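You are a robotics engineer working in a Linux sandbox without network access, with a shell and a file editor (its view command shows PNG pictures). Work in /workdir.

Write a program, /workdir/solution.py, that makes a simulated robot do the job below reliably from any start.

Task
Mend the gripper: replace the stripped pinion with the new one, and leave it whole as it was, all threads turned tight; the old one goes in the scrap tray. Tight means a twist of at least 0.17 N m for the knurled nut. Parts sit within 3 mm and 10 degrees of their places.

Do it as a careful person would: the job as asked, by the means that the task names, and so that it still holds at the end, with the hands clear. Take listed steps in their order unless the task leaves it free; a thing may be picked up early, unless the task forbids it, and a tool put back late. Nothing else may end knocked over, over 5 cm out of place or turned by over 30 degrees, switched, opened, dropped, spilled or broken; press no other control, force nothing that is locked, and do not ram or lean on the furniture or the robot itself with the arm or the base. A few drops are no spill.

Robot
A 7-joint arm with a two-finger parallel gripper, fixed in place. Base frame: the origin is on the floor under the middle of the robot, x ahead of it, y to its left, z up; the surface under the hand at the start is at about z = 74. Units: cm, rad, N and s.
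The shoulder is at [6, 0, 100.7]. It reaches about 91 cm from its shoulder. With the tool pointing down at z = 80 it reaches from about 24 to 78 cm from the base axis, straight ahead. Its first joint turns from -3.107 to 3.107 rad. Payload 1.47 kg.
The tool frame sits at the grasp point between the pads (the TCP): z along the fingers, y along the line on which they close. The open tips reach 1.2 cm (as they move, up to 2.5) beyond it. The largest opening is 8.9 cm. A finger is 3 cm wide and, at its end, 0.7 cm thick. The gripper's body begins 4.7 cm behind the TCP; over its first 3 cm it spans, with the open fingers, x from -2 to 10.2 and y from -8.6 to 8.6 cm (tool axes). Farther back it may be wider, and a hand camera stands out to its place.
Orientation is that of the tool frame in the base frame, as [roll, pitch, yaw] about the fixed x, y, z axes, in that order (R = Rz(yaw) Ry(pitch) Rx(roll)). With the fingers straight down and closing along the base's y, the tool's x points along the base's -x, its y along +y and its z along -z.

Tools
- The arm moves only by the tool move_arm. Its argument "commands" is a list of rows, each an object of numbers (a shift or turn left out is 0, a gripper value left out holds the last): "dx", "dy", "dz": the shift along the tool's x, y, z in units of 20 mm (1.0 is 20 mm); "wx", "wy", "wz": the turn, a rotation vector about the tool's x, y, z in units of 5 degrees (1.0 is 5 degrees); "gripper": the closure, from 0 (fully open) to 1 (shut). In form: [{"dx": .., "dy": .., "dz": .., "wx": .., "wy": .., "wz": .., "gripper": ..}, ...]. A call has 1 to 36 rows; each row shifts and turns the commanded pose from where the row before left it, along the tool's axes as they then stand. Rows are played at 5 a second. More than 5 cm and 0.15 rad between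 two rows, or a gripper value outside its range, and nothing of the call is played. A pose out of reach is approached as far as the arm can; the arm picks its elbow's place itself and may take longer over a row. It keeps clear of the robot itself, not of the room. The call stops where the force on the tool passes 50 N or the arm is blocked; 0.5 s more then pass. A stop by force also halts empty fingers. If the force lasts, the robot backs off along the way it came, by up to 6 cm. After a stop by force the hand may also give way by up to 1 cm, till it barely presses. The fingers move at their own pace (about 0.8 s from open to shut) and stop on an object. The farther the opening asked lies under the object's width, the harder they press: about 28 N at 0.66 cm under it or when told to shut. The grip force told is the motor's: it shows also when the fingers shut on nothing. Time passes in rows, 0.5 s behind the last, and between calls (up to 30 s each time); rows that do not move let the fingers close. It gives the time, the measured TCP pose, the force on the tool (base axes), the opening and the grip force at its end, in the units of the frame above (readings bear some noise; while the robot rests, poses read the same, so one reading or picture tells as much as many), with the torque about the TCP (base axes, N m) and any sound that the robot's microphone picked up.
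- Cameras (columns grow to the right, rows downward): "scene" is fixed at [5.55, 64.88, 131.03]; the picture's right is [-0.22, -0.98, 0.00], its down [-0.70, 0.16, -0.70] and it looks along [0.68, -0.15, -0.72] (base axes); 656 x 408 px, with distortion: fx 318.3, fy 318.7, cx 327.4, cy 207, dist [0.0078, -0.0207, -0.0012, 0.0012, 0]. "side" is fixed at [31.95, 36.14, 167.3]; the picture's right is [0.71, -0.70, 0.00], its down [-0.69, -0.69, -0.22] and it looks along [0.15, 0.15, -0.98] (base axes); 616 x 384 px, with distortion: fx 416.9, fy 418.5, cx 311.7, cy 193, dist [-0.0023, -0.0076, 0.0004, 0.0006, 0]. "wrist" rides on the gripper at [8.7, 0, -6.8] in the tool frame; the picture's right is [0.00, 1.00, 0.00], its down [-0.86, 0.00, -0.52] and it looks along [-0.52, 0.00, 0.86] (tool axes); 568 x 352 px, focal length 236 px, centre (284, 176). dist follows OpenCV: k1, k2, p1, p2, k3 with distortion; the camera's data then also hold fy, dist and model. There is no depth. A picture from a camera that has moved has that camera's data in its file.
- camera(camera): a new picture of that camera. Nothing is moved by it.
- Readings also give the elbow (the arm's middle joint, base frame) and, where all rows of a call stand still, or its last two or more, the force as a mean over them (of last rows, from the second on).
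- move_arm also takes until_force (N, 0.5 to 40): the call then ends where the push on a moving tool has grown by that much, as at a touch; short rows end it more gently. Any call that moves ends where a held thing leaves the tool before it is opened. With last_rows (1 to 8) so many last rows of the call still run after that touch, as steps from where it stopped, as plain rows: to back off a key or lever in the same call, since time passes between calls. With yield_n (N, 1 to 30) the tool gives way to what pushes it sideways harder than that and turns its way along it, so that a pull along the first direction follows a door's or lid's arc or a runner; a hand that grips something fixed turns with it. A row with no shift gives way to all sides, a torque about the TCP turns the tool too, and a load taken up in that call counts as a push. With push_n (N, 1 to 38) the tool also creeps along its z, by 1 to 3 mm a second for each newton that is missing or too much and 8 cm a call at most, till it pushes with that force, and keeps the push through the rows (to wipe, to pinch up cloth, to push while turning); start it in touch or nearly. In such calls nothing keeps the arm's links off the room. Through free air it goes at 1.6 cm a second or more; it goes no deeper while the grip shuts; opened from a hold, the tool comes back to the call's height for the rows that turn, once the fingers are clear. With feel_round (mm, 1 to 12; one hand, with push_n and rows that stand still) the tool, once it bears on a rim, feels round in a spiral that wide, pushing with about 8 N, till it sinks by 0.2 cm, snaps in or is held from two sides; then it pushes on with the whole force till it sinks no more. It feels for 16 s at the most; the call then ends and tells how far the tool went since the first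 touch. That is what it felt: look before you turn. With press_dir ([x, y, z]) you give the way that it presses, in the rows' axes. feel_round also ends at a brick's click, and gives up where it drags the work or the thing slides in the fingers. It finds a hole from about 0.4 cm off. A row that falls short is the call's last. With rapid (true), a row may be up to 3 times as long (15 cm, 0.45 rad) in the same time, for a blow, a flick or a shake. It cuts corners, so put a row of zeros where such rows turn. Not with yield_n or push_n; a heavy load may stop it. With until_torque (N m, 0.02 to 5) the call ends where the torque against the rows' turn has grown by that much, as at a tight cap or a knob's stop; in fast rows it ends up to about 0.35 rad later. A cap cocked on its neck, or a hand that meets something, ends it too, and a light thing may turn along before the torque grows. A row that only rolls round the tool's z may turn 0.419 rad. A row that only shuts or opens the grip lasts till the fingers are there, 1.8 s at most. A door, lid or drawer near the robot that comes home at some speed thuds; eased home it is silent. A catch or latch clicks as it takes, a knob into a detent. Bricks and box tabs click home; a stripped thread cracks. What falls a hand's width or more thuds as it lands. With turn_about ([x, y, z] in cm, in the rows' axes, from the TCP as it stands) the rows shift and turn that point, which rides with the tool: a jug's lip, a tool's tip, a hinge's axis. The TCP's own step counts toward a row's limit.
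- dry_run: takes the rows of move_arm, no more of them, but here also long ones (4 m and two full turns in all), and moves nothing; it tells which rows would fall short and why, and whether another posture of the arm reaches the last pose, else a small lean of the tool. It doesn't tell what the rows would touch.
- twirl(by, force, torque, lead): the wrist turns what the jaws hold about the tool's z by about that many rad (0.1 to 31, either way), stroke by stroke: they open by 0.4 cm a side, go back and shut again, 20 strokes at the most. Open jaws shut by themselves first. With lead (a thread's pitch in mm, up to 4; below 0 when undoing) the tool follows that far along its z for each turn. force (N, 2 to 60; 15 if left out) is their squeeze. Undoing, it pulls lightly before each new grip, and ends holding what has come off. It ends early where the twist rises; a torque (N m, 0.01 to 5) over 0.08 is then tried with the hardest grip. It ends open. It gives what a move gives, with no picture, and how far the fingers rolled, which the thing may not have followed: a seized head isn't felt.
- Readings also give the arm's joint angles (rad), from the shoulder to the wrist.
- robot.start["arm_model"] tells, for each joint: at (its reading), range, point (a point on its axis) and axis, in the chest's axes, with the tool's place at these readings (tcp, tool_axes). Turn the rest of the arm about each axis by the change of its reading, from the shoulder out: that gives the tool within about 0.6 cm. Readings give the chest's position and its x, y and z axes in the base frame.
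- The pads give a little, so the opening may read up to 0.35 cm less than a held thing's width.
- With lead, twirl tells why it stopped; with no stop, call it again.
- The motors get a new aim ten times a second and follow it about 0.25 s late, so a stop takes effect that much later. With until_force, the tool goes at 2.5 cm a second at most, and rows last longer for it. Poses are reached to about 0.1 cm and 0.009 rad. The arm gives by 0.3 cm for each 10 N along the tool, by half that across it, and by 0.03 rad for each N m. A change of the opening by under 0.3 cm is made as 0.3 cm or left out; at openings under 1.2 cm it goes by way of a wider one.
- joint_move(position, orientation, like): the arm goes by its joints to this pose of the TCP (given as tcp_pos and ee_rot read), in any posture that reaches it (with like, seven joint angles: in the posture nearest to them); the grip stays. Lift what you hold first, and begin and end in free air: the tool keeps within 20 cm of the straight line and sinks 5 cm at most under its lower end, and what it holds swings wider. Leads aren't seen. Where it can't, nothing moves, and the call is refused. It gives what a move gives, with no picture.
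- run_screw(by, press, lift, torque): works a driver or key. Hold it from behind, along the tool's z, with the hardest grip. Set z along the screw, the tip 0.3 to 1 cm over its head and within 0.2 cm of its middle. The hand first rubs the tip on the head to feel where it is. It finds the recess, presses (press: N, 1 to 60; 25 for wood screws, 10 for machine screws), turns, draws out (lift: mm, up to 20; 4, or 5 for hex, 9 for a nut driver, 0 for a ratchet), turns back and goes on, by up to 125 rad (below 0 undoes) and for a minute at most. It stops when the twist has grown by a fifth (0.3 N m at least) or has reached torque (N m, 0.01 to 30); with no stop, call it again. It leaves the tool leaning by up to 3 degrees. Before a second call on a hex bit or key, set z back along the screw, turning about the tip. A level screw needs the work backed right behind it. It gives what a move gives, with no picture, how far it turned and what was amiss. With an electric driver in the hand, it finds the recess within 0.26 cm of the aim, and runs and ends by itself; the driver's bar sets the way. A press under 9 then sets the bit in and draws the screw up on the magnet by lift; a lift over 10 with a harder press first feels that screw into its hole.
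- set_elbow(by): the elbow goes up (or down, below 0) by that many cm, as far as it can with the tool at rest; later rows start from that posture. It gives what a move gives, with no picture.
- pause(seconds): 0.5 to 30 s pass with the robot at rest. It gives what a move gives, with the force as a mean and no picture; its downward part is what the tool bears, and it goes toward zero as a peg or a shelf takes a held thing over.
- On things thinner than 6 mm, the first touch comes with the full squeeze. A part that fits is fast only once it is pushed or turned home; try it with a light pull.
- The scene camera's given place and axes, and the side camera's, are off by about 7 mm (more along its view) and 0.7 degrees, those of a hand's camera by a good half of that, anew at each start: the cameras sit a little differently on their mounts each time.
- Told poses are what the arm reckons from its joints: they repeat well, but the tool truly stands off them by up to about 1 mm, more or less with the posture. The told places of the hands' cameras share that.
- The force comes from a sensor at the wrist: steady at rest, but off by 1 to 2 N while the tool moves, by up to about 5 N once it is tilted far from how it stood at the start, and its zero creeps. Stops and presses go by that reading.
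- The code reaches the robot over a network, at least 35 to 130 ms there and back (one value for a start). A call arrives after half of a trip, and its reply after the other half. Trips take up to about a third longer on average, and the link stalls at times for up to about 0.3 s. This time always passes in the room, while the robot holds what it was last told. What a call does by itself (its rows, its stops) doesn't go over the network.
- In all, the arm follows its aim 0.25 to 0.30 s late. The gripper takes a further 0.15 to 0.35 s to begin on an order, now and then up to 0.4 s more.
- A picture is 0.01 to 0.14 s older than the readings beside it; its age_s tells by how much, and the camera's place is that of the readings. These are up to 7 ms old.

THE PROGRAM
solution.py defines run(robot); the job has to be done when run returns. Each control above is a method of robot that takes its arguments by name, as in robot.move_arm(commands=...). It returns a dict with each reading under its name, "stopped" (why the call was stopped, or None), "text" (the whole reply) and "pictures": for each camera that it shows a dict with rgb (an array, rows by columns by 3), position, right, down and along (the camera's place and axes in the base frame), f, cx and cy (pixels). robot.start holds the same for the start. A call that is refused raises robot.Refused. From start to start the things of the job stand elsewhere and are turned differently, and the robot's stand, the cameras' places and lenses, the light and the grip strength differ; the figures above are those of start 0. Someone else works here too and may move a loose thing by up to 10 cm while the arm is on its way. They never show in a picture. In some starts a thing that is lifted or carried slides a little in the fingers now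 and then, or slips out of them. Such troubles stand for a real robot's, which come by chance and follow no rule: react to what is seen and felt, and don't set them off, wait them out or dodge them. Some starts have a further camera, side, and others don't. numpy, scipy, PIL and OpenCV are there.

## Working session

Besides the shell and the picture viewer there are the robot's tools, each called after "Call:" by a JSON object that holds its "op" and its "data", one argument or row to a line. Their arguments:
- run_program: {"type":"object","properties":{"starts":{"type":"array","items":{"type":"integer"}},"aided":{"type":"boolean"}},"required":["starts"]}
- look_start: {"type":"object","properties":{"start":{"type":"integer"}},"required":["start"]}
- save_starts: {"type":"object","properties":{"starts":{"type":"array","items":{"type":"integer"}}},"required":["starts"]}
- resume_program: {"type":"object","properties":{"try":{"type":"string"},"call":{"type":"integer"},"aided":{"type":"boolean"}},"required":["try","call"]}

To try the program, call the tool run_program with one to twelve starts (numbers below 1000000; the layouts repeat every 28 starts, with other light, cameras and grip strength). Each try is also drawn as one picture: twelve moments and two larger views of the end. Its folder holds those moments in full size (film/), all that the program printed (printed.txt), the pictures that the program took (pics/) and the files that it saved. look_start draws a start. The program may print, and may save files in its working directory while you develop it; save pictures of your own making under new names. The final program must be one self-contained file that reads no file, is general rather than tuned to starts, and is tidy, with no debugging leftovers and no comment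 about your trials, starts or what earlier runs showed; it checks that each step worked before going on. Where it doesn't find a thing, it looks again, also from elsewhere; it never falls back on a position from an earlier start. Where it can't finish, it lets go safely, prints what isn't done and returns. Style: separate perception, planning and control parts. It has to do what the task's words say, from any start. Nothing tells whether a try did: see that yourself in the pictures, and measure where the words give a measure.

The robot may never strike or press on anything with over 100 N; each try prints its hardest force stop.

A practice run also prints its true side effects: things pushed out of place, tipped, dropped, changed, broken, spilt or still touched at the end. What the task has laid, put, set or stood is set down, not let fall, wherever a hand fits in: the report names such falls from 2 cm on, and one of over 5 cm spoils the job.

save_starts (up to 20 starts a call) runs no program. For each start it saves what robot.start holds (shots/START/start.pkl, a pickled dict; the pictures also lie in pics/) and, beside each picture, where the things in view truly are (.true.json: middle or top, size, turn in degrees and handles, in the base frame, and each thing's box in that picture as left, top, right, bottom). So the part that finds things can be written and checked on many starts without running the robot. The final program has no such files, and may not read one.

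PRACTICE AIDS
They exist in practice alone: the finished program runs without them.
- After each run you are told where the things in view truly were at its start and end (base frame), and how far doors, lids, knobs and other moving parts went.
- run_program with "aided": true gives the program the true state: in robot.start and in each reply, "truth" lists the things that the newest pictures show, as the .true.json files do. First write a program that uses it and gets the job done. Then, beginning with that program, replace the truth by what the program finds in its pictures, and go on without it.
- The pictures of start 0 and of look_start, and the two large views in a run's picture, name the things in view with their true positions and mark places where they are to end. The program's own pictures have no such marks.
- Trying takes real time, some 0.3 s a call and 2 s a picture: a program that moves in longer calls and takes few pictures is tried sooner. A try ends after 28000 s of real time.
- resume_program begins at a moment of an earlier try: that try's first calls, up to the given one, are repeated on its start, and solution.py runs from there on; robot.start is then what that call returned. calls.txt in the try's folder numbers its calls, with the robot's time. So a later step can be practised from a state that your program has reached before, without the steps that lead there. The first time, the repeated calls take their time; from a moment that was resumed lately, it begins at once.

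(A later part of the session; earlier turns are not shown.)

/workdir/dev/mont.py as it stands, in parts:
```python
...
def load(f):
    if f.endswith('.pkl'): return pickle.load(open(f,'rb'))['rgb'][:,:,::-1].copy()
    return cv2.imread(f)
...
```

View /workdir/v/m1.png

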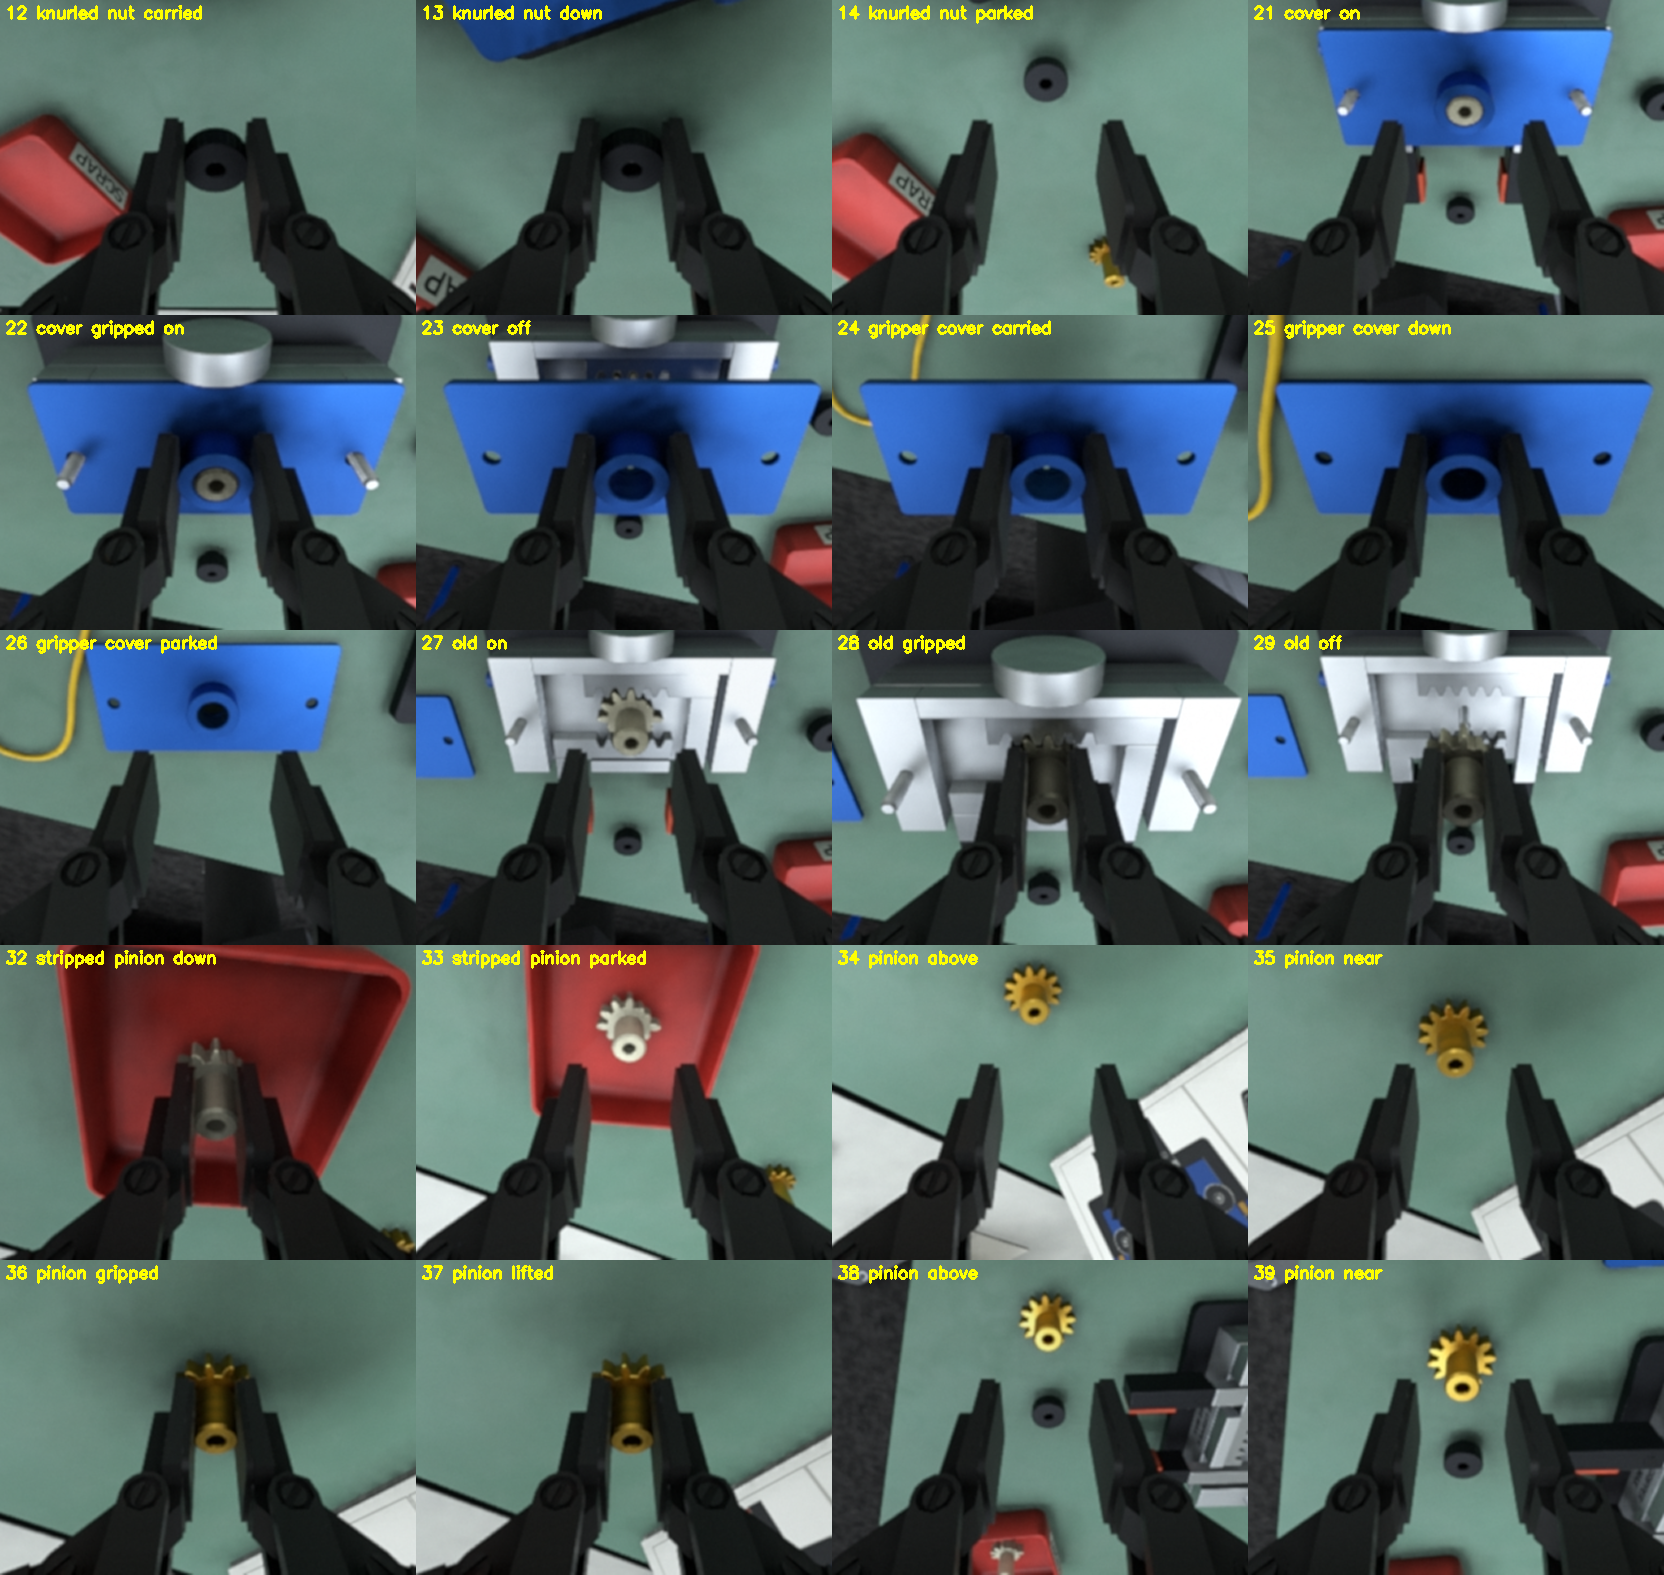

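View /workdir/v/m.png

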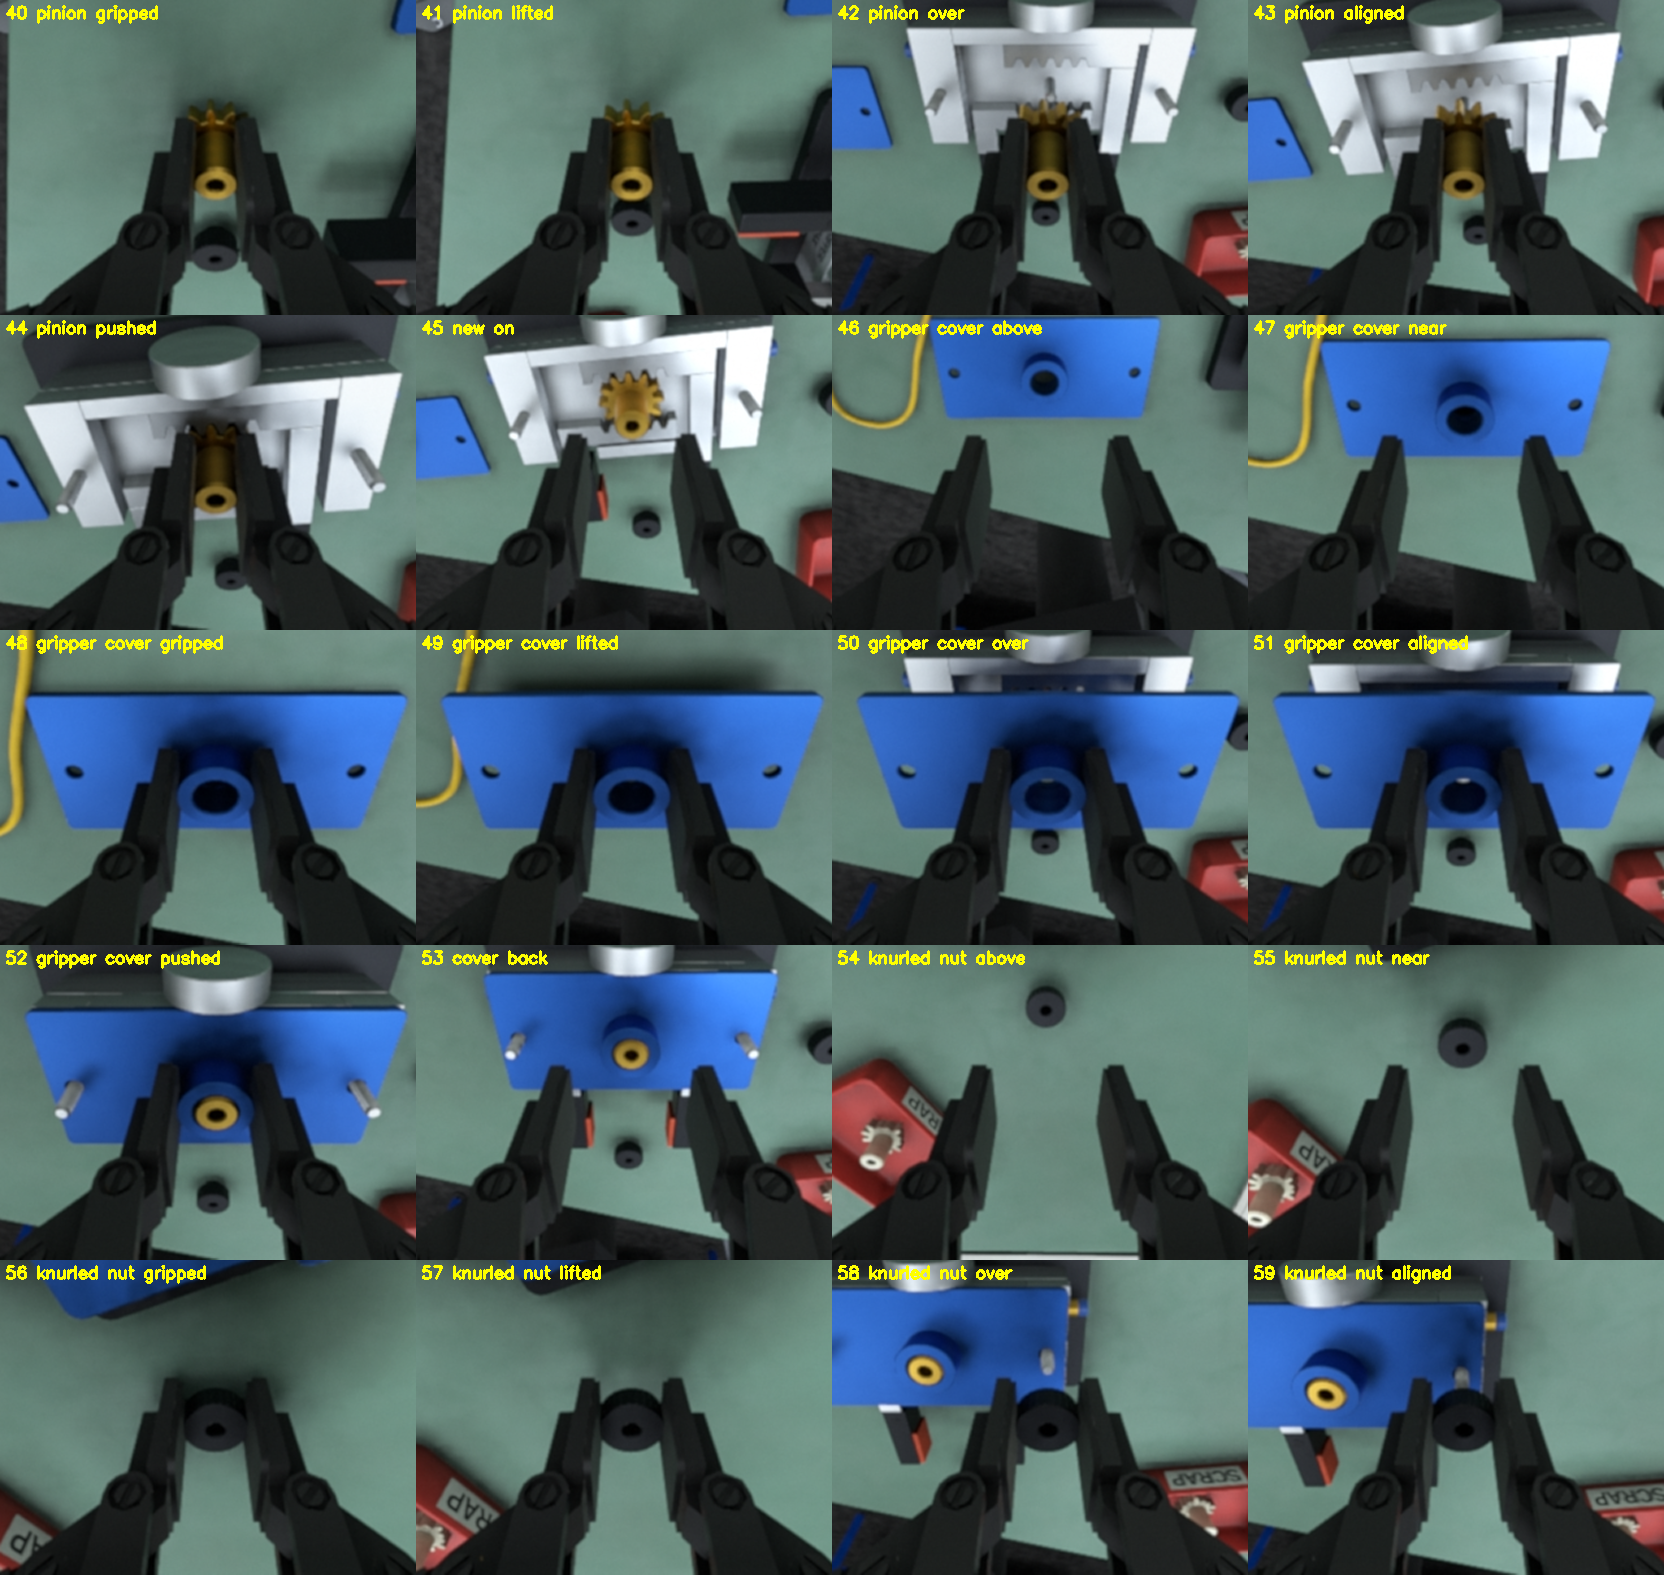

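```bash
cd /workdir && python3 - <<'E'
import pickle, numpy as np
for i in range(28):
    st=pickle.load(open(f'shots/{i}/start.pkl','rb'))
    w=st['pictures']['wrist']
    R=__import__('scipy.spatial.transform',fromlist=['x']).Rotation.from_euler('xyz',st['ee_rot']).as_matrix()
    print(i, list(st['pictures']), w['f'], w.get('dist'), w['rgb'].shape, (R.T@(w['position']-np.array(st['tcp_pos']))).round(2), (R.T@w['along']).round(3), st['chest position'], st['arm_model']['point'][0], st['tcp_pos'])
E
grep -n "TOUCH\|INHAND" runs/011_start2/printed.txt | head -50; grep TOUCH runs/011_start1/printed.txt
```

```text
0 ['scene', 'wrist', 'side'] 236.2 None (352, 568, 3) [ 8.58  0.04 -6.71] [-0.516 -0.002  0.856] [-0.02, 0.0, 100.7] [6.0, 0.0, 0.0] [42.79, 27.32, 101.54]
1 ['scene', 'wrist', 'side'] 236.2 None (352, 568, 3) [ 8.76  0.02 -6.69] [-0.517 -0.002  0.856] [-0.0, 0.0, 100.69] [6.0, 0.0, 0.0] [9.36, 35.76, 100.11]
2 ['scene', 'wrist', 'side'] 236.2 None (352, 568, 3) [ 8.61 -0.03 -6.72] [-0.517  0.     0.856] [0.0, 0.01, 100.71] [6.0, 0.0, 0.0] [38.41, 13.59, 102.02]
3 ['scene', 'wrist', 'side'] 236.2 None (352, 568, 3) [ 8.62 -0.06 -6.72] [-0.518  0.001  0.856] [-0.0, -0.02, 100.7] [6.0, 0.0, 0.0] [14.8, 42.8, 105.49]
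4 ['scene', 'wrist', 'side'] 236.2 None (352, 568, 3) [ 8.61  0.02 -6.73] [-0.518  0.001  0.856] [0.0, -0.0, 100.69] [6.0, 0.0, 0.0] [40.58, 18.09, 103.51]
5 ['scene', 'wrist', 'side'] 236.2 None (352, 568, 3) [ 8.75  0.04 -6.71] [-0.518  0.     0.855] [-0.01, 0.0, 100.72] [6.0, 0.0, 0.0] [37.89, 9.99, 108.69]
6 ['scene', 'wrist', 'side'] 236.2 None (352, 568, 3) [ 8.54  0.05 -6.72] [-0.517 -0.001  0.856] [0.01, -0.0, 100.7] [6.0, 0.0, 0.0] [30.67, 33.86, 99.46]
7 ['scene', 'wrist', 'side'] 236.2 None (352, 568, 3) [ 8.59 -0.07 -6.73] [-0.517  0.002  0.856] [-0.0, 0.0, 100.71] [6.0, 0.0, 0.0] [28.22, 28.13, 100.45]
8 ['scene', 'wrist', 'side'] 236.2 None (352, 568, 3) [ 8.64  0.08 -6.73] [-0.516 -0.001  0.857] [0.01, -0.01, 100.7] [6.0, 0.0, 0.0] [38.59, 13.35, 103.15]
9 ['scene', 'wrist', 'side'] 236.2 None (352, 568, 3) [ 8.68 -0.06 -6.72] [-0.518 -0.002  0.855] [-0.01, -0.0, 100.7] [6.0, 0.0, 0.0] [43.34, 28.23, 107.45]
10 ['scene', 'wrist', 'side'] 236.2 None (352, 568, 3) [ 8.58  0.05 -6.69] [-0.518 -0.     0.855] [0.0, -0.01, 100.7] [6.0, 0.0, 0.0] [39.02, 24.82, 106.79]
11 ['scene', 'wrist', 'side'] 236.2 None (352, 568, 3) [ 8.68  0.07 -6.69] [-0.517 -0.002  0.856] [0.01, -0.01, 100.68] [6.0, 0.0, 0.0] [23.86, 42.24, 100.45]
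12 ['scene', 'wrist', 'side'] 236.2 None (352, 568, 3) [ 8.7  -0.07 -6.71] [-0.519  0.001  0.855] [-0.0, -0.01, 100.7] [6.0, 0.0, 0.0] [16.82, 37.68, 101.03]
13 ['scene', 'wrist', 'side'] 236.2 None (352, 568, 3) [ 8.7   0.07 -6.71] [-0.517  0.002  0.856] [-0.0, 0.01, 100.7] [6.0, 0.0, 0.0] [4.59, 42.44, 104.06]
14 ['scene', 'wrist', 'side'] 236.2 None (352, 568, 3) [ 8.57 -0.01 -6.69] [-0.517 -0.     0.856] [0.01, -0.01, 100.7] [6.0, 0.0, 0.0] [7.06, 48.29, 107.94]
15 ['scene', 'wrist', 'side'] 236.2 None (352, 568, 3) [ 8.73 -0.07 -6.7 ] [-0.517  0.001  0.856] [-0.01, -0.02, 100.69] [6.0, 0.0, 0.0] [37.45, 31.18, 109.55]
16 ['scene', 'wrist', 'side'] 236.2 None (352, 568, 3) [ 8.75 -0.05 -6.7 ] [-0.516  0.001  0.856] [0.0, 0.0, 100.7] [6.0, 0.0, 0.0] [25.87, 35.8, 103.18]
17 ['scene', 'wrist', 'side'] 236.2 None (352, 568, 3) [ 8.58  0.05 -6.72] [-0.517 -0.001  0.856] [0.0, 0.0, 100.69] [6.0, 0.0, 0.0] [14.53, 38.93, 99.79]
18 ['scene', 'wrist', 'side'] 236.2 None (352, 568, 3) [ 8.63  0.08 -6.73] [-0.517  0.001  0.856] [-0.01, -0.0, 100.7] [6.0, 0.0, 0.0] [46.03, 27.08, 103.11]
19 ['scene', 'wrist', 'side'] 236.2 None (352, 568, 3) [ 8.74  0.   -6.7 ] [-0.518  0.002  0.855] [-0.0, 0.01, 100.69] [6.0, 0.0, 0.0] [45.31, 9.58, 108.87]
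20 ['scene', 'wrist', 'side'] 236.2 None (352, 568, 3) [ 8.58 -0.03 -6.72] [-0.516 -0.001  0.856] [-0.02, 0.01, 100.69] [6.0, 0.0, 0.0] [46.36, 26.51, 101.4]
21 ['scene', 'wrist', 'side'] 236.2 None (352, 568, 3) [ 8.73  0.08 -6.67] [-0.518  0.002  0.855] [-0.02, 0.0, 100.7] [6.0, 0.0, 0.0] [41.06, 18.95, 101.33]
22 ['scene', 'wrist', 'side'] 236.2 None (352, 568, 3) [ 8.55  0.03 -6.71] [-0.515  0.002  0.857] [-0.01, -0.01, 100.7] [6.0, 0.0, 0.0] [20.07, 43.27, 105.69]
23 ['scene', 'wrist', 'side'] 236.2 None (352, 568, 3) [ 8.72  0.06 -6.73] [-0.518  0.     0.855] [-0.02, -0.01, 100.69] [6.0, 0.0, 0.0] [44.66, 6.39, 103.78]
24 ['scene', 'wrist', 'side'] 236.2 None (352, 568, 3) [ 8.73  0.06 -6.76] [-0.517 -0.001  0.856] [0.0, -0.0, 100.7] [6.0, 0.0, 0.0] [26.59, 41.85, 106.86]
25 ['scene', 'wrist', 'side'] 236.2 None (352, 568, 3) [ 8.41 -0.01 -6.47] [-0.517  0.     0.856] [0.0, -0.02, 100.7] [6.0, 0.0, 0.0] [40.51, 34.76, 107.82]
26 ['scene', 'wrist', 'side'] 236.2 None (352, 568, 3) [ 8.65 -0.06 -6.73] [-0.516 -0.     0.856] [-0.01, 0.0, 100.72] [6.0, 0.0, 0.0] [26.2, 26.94, 101.94]
27 ['scene', 'wrist', 'side'] 236.2 None (352, 568, 3) [ 8.54  0.03 -6.7 ] [-0.518  0.     0.855] [0.0, -0.01, 100.7] [6.0, 0.0, 0.0] [-0.09, 48.12, 106.7]
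13:TOUCH [38.28 59.1  82.64]
25:   INHAND nut off [-0.01  0.08  1.93] yaw -91.1 tilt 1 w 2.42 [43.3, 56.8, 80.6]
27:   INHAND nut lifted [-0.    0.01  2.  ] yaw -91.1 tilt 1 w 2.42 [43.3, 56.9, 83.0]
30:   INHAND knurled nut carried [ 0.06 -0.03  1.96] yaw -90.9 tilt 1 w 2.42 [48.8, 51.1, 83.0]
33:   INHAND knurled nut down [ 0.02 -0.01  1.96] yaw -90.9 tilt 1 w 2.42 [48.9, 51.1, 74.8]
44:   INHAND nut off [0.02 0.09 2.02] yaw -90.9 tilt 1 w 2.42 [33.0, 61.3, 80.5]
46:   INHAND nut lifted [-0.04  0.04  2.02] yaw -90.9 tilt 1 w 2.42 [33.1, 61.4, 83.0]
49:   INHAND knurled nut carried [ 0.08 -0.03  1.96] yaw -90.2 tilt 1 w 2.42 [32.5, 46.3, 83.1]
52:   INHAND knurled nut down [ 0.02 -0.03  1.96] yaw -90.2 tilt 1 w 2.42 [32.5, 46.3, 74.8]
62:   INHAND cover gripped on [-0.06 -0.09  2.22] yaw -90.0 tilt 0 w 2.8 [38.1, 59.1, 79.2]
64:   INHAND cover off [-0.01 -0.02  2.2 ] yaw -90.0 tilt 0 w 2.8 [38.1, 59.1, 82.8]
66:   INHAND gripper cover carried [-0.04 -0.02  2.17] yaw -90.0 tilt 0 w 2.8 [20.1, 62.7, 82.8]
69:   INHAND gripper cover down [-0.08 -0.07  2.24] yaw -90.0 tilt 0 w 2.8 [20.0, 62.7, 74.9]
78:   INHAND old gripped [ 0.03 -0.06  2.27] yaw -91.0 tilt 0 w 1.61 [38.2, 59.1, 78.7]
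80:   INHAND old off [-0.01 -0.02  2.26] yaw -91.0 tilt 0 w 1.61 [38.1, 59.1, 82.7]
83:   INHAND stripped pinion carried [ 0.   -0.03  2.25] yaw -91.6 tilt 0 w 1.61 [48.3, 34.0, 82.7]
86:   INHAND stripped pinion down [ 0.06 -0.03  2.23] yaw -91.6 tilt 0 w 1.61 [48.3, 34.0, 75.9]
94:   INHAND pinion gripped [ 0.04 -0.03  2.26] yaw 128.6 tilt 2 w 1.57 [65.0, 43.3, 75.6]
96:   INHAND pinion lifted [0.03 0.05 2.26] yaw 128.6 tilt 2 w 1.57 [65.0, 43.4, 77.6]
108:   INHAND pinion gripped [-0.26 -0.02  2.28] yaw -173.7 tilt 0 w 1.61 [26.1, 49.4, 75.5]
110:   INHAND pinion lifted [-0.2  -0.07  2.27] yaw -173.7 tilt 0 w 1.61 [26.0, 49.3, 77.5]
113:   INHAND pinion over [-0.24 -0.05  2.25] yaw -174.0 tilt 0 w 1.61 [37.9, 59.0, 82.7]
116:   INHAND pinion aligned [-0.29 -0.07  2.32] yaw -173.0 tilt 0 w 1.61 [38.1, 59.1, 81.0]
118:   INHAND pinion pushed [-0.25 -0.04  2.28] yaw -173.0 tilt 0 w 1.61 [38.2, 59.1, 78.7]
125:   INHAND gripper cover gripped [ 0.02 -0.05  2.17] yaw -90.0 tilt 0 w 2.8 [19.9, 62.7, 74.9]
127:   INHAND gripper cover lifted [ 0.11 -0.05  2.15] yaw -90.0 tilt 0 w 2.8 [19.9, 62.8, 76.9]
130:   INHAND gripper cover over [ 0.06 -0.01  2.2 ] yaw -90.0 tilt 0 w 2.8 [38.2, 59.2, 82.8]
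134:   INHAND gripper cover aligned [ 0.05 -0.11  2.19] yaw -90.0 tilt 0 w 2.8 [38.1, 59.1, 81.7]
136:   INHAND gripper cover pushed [ 0.1  -0.02  2.15] yaw -90.0 tilt 0 w 2.8 [38.2, 59.1, 79.2]
143:   INHAND knurled nut gripped [0.01 0.01 1.97] yaw -90.9 tilt 1 w 2.42 [48.9, 51.1, 74.8]
145:   INHAND knurled nut lifted [-0.01 -0.04  2.01] yaw -90.9 tilt 1 w 2.42 [48.9, 51.1, 76.8]
148:   INHAND knurled nut over [-0.03 -0.1   1.99] yaw -91.0 tilt 1 w 2.42 [43.2, 56.8, 83.0]
150:   INHAND knurled nut aligned [-0.02 -0.1   2.05] yaw -91.0 tilt 1 w 2.42 [43.3, 56.8, 81.3]
152:   INHAND knurled nut pushed [-0.01 -0.09  2.07] yaw -91.0 tilt 0 w 2.42 [43.3, 56.8, 80.0]
161:   INHAND knurled nut gripped [-0.01  0.02  1.96] yaw -90.2 tilt 0 w 2.42 [32.5, 46.3, 74.8]
163:   INHAND knurled nut lifted [-0.02  0.04  2.05] yaw -90.2 tilt 0 w 2.42 [32.5, 46.3, 76.7]
166:   INHAND knurled nut over [-0.09 -0.04  2.03] yaw -90.0 tilt 0 w 2.42 [32.9, 61.3, 82.9]
169:   INHAND knurled nut aligned [-0.09 -0.03  2.  ] yaw -90.0 tilt 0 w 2.42 [33.1, 61.4, 81.3]
171:   INHAND knurled nut pushed [-0.06 -0.02  2.05] yaw -90.0 tilt 0 w 2.42 [33.1, 61.4, 80.7]
188:   INHAND knurled nut felt [-0.03 -0.02  2.05] yaw -90.9 tilt 0 w 2.42 [33.1, 61.3, 80.0]
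TOUCH [30.27 62.52 82.64]
```

```bash
cd /workdir && python3 - <<'E'
import pickle, numpy as np
for f in ['runs/011_start2/shots.pkl','runs/011_start1/shots.pkl']:
  s=pickle.load(open(f,'rb'))
  for i,p in enumerate(s[:45]):
    R=p['R']; print(i,p['tag'][:14].ljust(14),(R.T@(p['position']-p['tcp'])).round(2),(R.T@p['along']).round(4),(R.T@p['right']).round(4), p['age_s'])
E
```

```text
0 survey         [ 8.73 -0.01 -6.74] [-5.182e-01  7.000e-04  8.553e-01] [2.3e-03 1.0e+00 6.0e-04] 0.033
1 survey         [ 8.6  -0.03 -6.73] [-0.5174  0.001   0.8558] [ 5.e-04  1.e+00 -8.e-04] 0.045
2 calib          [ 8.63 -0.05 -6.69] [-0.5163  0.0021  0.8564] [ 2.7e-03  1.0e+00 -9.0e-04] 0.037
3 calib          [ 8.65  0.05 -6.71] [-5.170e-01  6.000e-04  8.561e-01] [ 1.100e-03  9.999e-01 -1.000e-04] 0.026
4 calib          [ 8.73 -0.03 -6.74] [-5.173e-01  6.000e-04  8.558e-01] [1.8e-03 1.0e+00 5.0e-04] 0.039
5 calib          [ 8.73 -0.02 -6.69] [-5.182e-01  1.000e-04  8.552e-01] [1.4000e-03 1.0001e+00 7.0000e-04] 0.03
6 calib          [ 8.69  0.06 -6.68] [-5.174e-01  4.000e-04  8.558e-01] [1.0000e-03 1.0001e+00 2.0000e-04] 0.048
7 calib          [ 8.59  0.07 -6.69] [-0.5175  0.0011  0.8556] [2.4000e-03 1.0001e+00 3.0000e-04] 0.024
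8 calib          [ 8.59 -0.05 -6.7 ] [-0.5174  0.0015  0.8558] [ 2.7e-03  1.0e+00 -2.0e-04] 0.031
9 nut on         [ 8.63  0.08 -6.76] [-5.162e-01  5.000e-04  8.564e-01] [2.2e-03 1.0e+00 6.0e-04] 0.018
10 nut off        [ 8.64 -0.07 -6.72] [-5.181e-01  2.000e-04  8.553e-01] [ 3.e-04  1.e+00 -0.e+00] 0.033
11 nut lifted     [ 8.63 -0.07 -6.72] [-0.5178  0.001   0.8555] [ 9.e-04  1.e+00 -8.e-04] 0.034
12 knurled nut ca [ 8.6  -0.01 -6.72] [-0.5167  0.0018  0.8562] [ 2.100e-03  9.999e-01 -9.000e-04] 0.023
13 knurled nut do [ 8.61  0.04 -6.68] [-5.165e-01  2.000e-04  8.562e-01] [9.0000e-04 1.0001e+00 3.0000e-04] 0.036
14 knurled nut pa [ 8.58 -0.01 -6.74] [-5.163e-01  2.000e-04  8.564e-01] [9.e-04 1.e+00 4.e-04] 0.043
15 nut on         [ 8.64  0.05 -6.69] [-5.168e-01  4.000e-04  8.562e-01] [0.0027 1.     0.0011] 0.03
16 nut off        [ 8.66 -0.08 -6.75] [-0.5176  0.0015  0.8557] [ 2.1e-03  1.0e+00 -5.0e-04] 0.032
17 nut lifted     [ 8.69 -0.08 -6.71] [-0.518   0.0014  0.8553] [ 0.0013  1.     -0.001 ] 0.032
18 knurled nut ca [ 8.62 -0.01 -6.73] [-0.5171  0.0023  0.8558] [ 0.0018  1.     -0.0015] 0.045
19 knurled nut do [ 8.57  0.   -6.73] [-0.5162  0.0015  0.8565] [ 0.001   1.     -0.0011] 0.019
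20 knurled nut pa [ 8.57 -0.   -6.7 ] [-5.162e-01  2.000e-04  8.564e-01] [1.2e-03 1.0e+00 5.0e-04] 0.036
21 cover on       [ 8.66  0.09 -6.73] [-5.165e-01  1.000e-04  8.562e-01] [1.7e-03 1.0e+00 9.0e-04] 0.044
22 cover gripped  [ 8.68  0.06 -6.72] [-5.176e-01  8.000e-04  8.557e-01] [1.9e-03 1.0e+00 1.0e-04] 0.02
23 cover off      [ 8.67  0.07 -6.7 ] [-0.5175  0.0009  0.8557] [2.8e-03 1.0e+00 7.0e-04] 0.035
24 gripper cover  [ 8.65  0.06 -6.75] [-5.173e-01  6.000e-04  8.558e-01] [2.400e-03 9.999e-01 9.000e-04] 0.039
25 gripper cover  [ 8.67  0.06 -6.71] [-5.174e-01  6.000e-04  8.557e-01] [ 1.e-03  1.e+00 -1.e-04] 0.046
26 gripper cover  [ 8.6   0.03 -6.73] [-0.5166  0.0009  0.8563] [2.4000e-03 1.0001e+00 3.0000e-04] 0.017
27 old on         [ 8.63  0.07 -6.72] [-5.176e-01 -3.000e-04  8.556e-01] [5.e-04 1.e+00 6.e-04] 0.049
28 old gripped    [ 8.63  0.03 -6.69] [-5.165e-01  7.000e-04  8.563e-01] [0.0031 1.     0.001 ] 0.039
29 old off        [ 8.63  0.08 -6.72] [-5.167e-01  7.000e-04  8.562e-01] [1.8e-03 1.0e+00 2.0e-04] 0.021
30 tray above     [ 8.6  -0.02 -6.71] [-0.5171  0.0009  0.8559] [ 8.e-04  1.e+00 -7.e-04] 0.031
31 stripped pinio [ 8.59 -0.03 -6.72] [-0.5168  0.0015  0.8561] [ 2.0000e-03  1.0001e+00 -6.0000e-04] 0.02
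32 stripped pinio [ 8.59 -0.07 -6.72] [-0.517   0.0014  0.856 ] [ 1.8000e-03  1.0001e+00 -5.0000e-04] 0.022
33 stripped pinio [ 8.6  -0.03 -6.71] [-0.5168  0.0014  0.8562] [ 2.0000e-03  1.0001e+00 -3.0000e-04] 0.035
34 pinion above   [ 8.6  -0.04 -6.72] [-0.5156  0.0017  0.8568] [ 1.9e-03  1.0e+00 -9.0e-04] 0.038
35 pinion near    [ 8.61 -0.03 -6.74] [-5.168e-01  3.000e-04  8.561e-01] [1.7000e-03 1.0001e+00 6.0000e-04] 0.031
36 pinion gripped [ 8.59 -0.05 -6.72] [-0.5176  0.0012  0.8556] [ 1.4e-03  1.0e+00 -5.0e-04] 0.018
37 pinion lifted  [ 8.61 -0.07 -6.76] [-0.5159  0.0015  0.8566] [ 9.0e-04  1.0e+00 -1.1e-03] 0.028
38 pinion above   [ 8.58 -0.01 -6.71] [-0.5173  0.0011  0.8557] [ 1.e-03  1.e+00 -8.e-04] 0.049
39 pinion near    [ 8.57 -0.03 -6.74] [-0.5173  0.0011  0.8558] [ 1.700e-03  9.999e-01 -3.000e-04] 0.028
40 pinion gripped [ 8.57 -0.03 -6.7 ] [-0.5176  0.0015  0.8556] [ 1.7000e-03  1.0001e+00 -7.0000e-04] 0.032
41 pinion lifted  [ 8.6  -0.02 -6.71] [-0.5176  0.0015  0.8556] [ 1.9000e-03  1.0001e+00 -5.0000e-04] 0.041
42 pinion over    [ 8.62  0.07 -6.71] [-5.167e-01 -4.000e-04  8.562e-01] [0.0013 1.     0.0012] 0.032
43 pinion aligned [ 8.67  0.06 -6.69] [-0.5177  0.001   0.8556] [2.2e-03 1.0e+00 2.0e-04] 0.048
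44 pinion pushed  [ 8.65  0.08 -6.71] [-5.172e-01  6.000e-04  8.559e-01] [2.3000e-03 1.0001e+00 7.0000e-04] 0.018
0 survey         [ 8.55  0.04 -6.7 ] [-5.152e-01 -1.000e-04  8.571e-01] [-0.0016  1.     -0.001 ] 0.045
1 survey         [ 8.78  0.02 -6.73] [-0.5175 -0.0009  0.8557] [-5.0000e-04  1.0001e+00  8.0000e-04] 0.041
2 calib          [ 8.73  0.01 -6.69] [-0.5186 -0.0011  0.8551] [1.000e-04 9.999e-01 1.200e-03] 0.045
3 calib          [ 8.65 -0.09 -6.71] [-0.5179  0.0015  0.8555] [-5.0e-04  1.0e+00 -2.2e-03] 0.04
4 calib          [ 8.59  0.03 -6.68] [-5.162e-01  6.000e-04  8.565e-01] [ 1.000e-04  9.999e-01 -7.000e-04] 0.044
5 calib          [ 8.59  0.06 -6.68] [-5.164e-01  3.000e-04  8.564e-01] [-0.0011  1.     -0.0011] 0.048
6 calib          [ 8.57 -0.05 -6.67] [-0.517   0.0012  0.856 ] [-0.0012  1.     -0.0021] 0.033
7 calib          [ 8.72 -0.12 -6.68] [-5.186e-01 -4.000e-04  8.551e-01] [-1.2e-03  1.0e+00 -3.0e-04] 0.037
8 calib          [ 8.78  0.02 -6.68] [-0.5182 -0.0012  0.8552] [1.0e-04 1.0e+00 1.5e-03] 0.032
9 nut on         [ 8.65 -0.11 -6.71] [-5.180e-01  5.000e-04  8.553e-01] [-0.0013  1.0001 -0.0013] 0.042
10 nut off        [ 8.73  0.12 -6.7 ] [-0.5172 -0.0027  0.8559] [-5.0e-04  1.0e+00  2.8e-03] 0.038
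11 nut lifted     [ 8.68  0.07 -6.67] [-0.5164 -0.0019  0.8564] [-6.0e-04  1.0e+00  1.8e-03] 0.041
12 knurled nut ca [ 8.76 -0.06 -6.66] [-5.187e-01 -5.000e-04  8.549e-01] [-1.2e-03  1.0e+00 -1.0e-04] 0.033
13 knurled nut do [ 8.75 -0.07 -6.71] [-5.185e-01 -2.000e-04  8.551e-01] [-2.e-04  1.e+00  1.e-04] 0.024
14 knurled nut pa [ 8.76 -0.05 -6.67] [-0.519  -0.0017  0.8548] [-1.0000e-04  1.0001e+00  2.0000e-03] 0.038
15 nut on         [ 8.64 -0.13 -6.74] [-0.5181  0.0019  0.8554] [-8.0000e-04  1.0001e+00 -2.5000e-03] 0.049
16 nut off        [ 8.7   0.11 -6.69] [-0.5167 -0.0015  0.8562] [-0.001   1.      0.0011] 0.041
17 nut lifted     [ 8.69  0.12 -6.7 ] [-0.5152 -0.0024  0.857 ] [-8.0e-04  1.0e+00  2.4e-03] 0.055
18 knurled nut ca [ 8.75 -0.02 -6.71] [-0.518  -0.0016  0.8554] [-7.0e-04  1.0e+00  1.5e-03] 0.049
19 knurled nut do [ 8.76 -0.03 -6.72] [-0.5177 -0.0017  0.8555] [-9.0e-04  1.0e+00  1.3e-03] 0.05
20 knurled nut pa [ 8.73 -0.01 -6.68] [-0.5178 -0.0012  0.8555] [-0.      1.      0.0013] 0.055
21 cover on       [ 8.63 -0.14 -6.72] [-5.178e-01  6.000e-04  8.555e-01] [-2.e-04  1.e+00 -8.e-04] 0.026
22 cover gripped  [ 8.62 -0.12 -6.66] [-5.173e-01  6.000e-04  8.558e-01] [-3.e-04  1.e+00 -9.e-04] 0.034
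23 cover off      [ 8.59 -0.12 -6.72] [-5.169e-01  4.000e-04  8.560e-01] [-2.e-04  1.e+00 -5.e-04] 0.052
24 gripper cover  [ 8.63 -0.13 -6.68] [-0.5172  0.002   0.8558] [-2.0e-04  1.0e+00 -2.5e-03] 0.023
25 gripper cover  [ 8.64 -0.11 -6.69] [-0.5185  0.0022  0.8552] [-7.000e-04  9.999e-01 -2.900e-03] 0.027
26 gripper cover  [ 8.63 -0.12 -6.69] [-0.5179  0.0019  0.8554] [-7.0e-04  1.0e+00 -2.7e-03] 0.031
27 old on         [ 8.65 -0.13 -6.66] [-0.5179  0.0016  0.8555] [-0.0013  0.9999 -0.0027] 0.036
28 old gripped    [ 8.67 -0.07 -6.7 ] [-5.176e-01  4.000e-04  8.556e-01] [-0.0013  1.     -0.0012] 0.051
29 old off        [ 8.64 -0.09 -6.7 ] [-5.172e-01  1.000e-04  8.559e-01] [-1.1e-03  1.0e+00 -8.0e-04] 0.045
30 tray above     [ 8.75  0.01 -6.7 ] [-0.5172 -0.0013  0.8558] [-9.e-04  1.e+00  1.e-03] 0.05
31 stripped pinio [ 8.76  0.02 -6.7 ] [-0.5172 -0.0021  0.8559] [-0.0012  1.      0.0017] 0.043
32 stripped pinio [ 8.75  0.01 -6.69] [-0.5175 -0.0013  0.8556] [-7.0e-04  1.0e+00  1.1e-03] 0.038
33 stripped pinio [ 8.76 -0.   -6.68] [-0.5184 -0.0011  0.8552] [-9.e-04  1.e+00  8.e-04] 0.042
34 pinion above   [ 8.77  0.01 -6.68] [-0.5184 -0.0028  0.8552] [-8.0e-04  1.0e+00  2.6e-03] 0.04
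35 pinion near    [ 8.78  0.01 -6.71] [-0.5183 -0.0011  0.8551] [-4.0000e-04  1.0001e+00  1.0000e-03] 0.034
36 pinion gripped [ 8.75  0.05 -6.69] [-0.5187 -0.0011  0.8549] [-4.e-04  1.e+00  9.e-04] 0.049
37 lost           [ 8.75  0.06 -6.69] [-0.5187 -0.001   0.8549] [-4.e-04  1.e+00  9.e-04] 0.032
38 fail           [ 8.75 -0.02 -6.71] [-0.5175 -0.0026  0.8557] [-0.0019  1.      0.0019] 0.026
```

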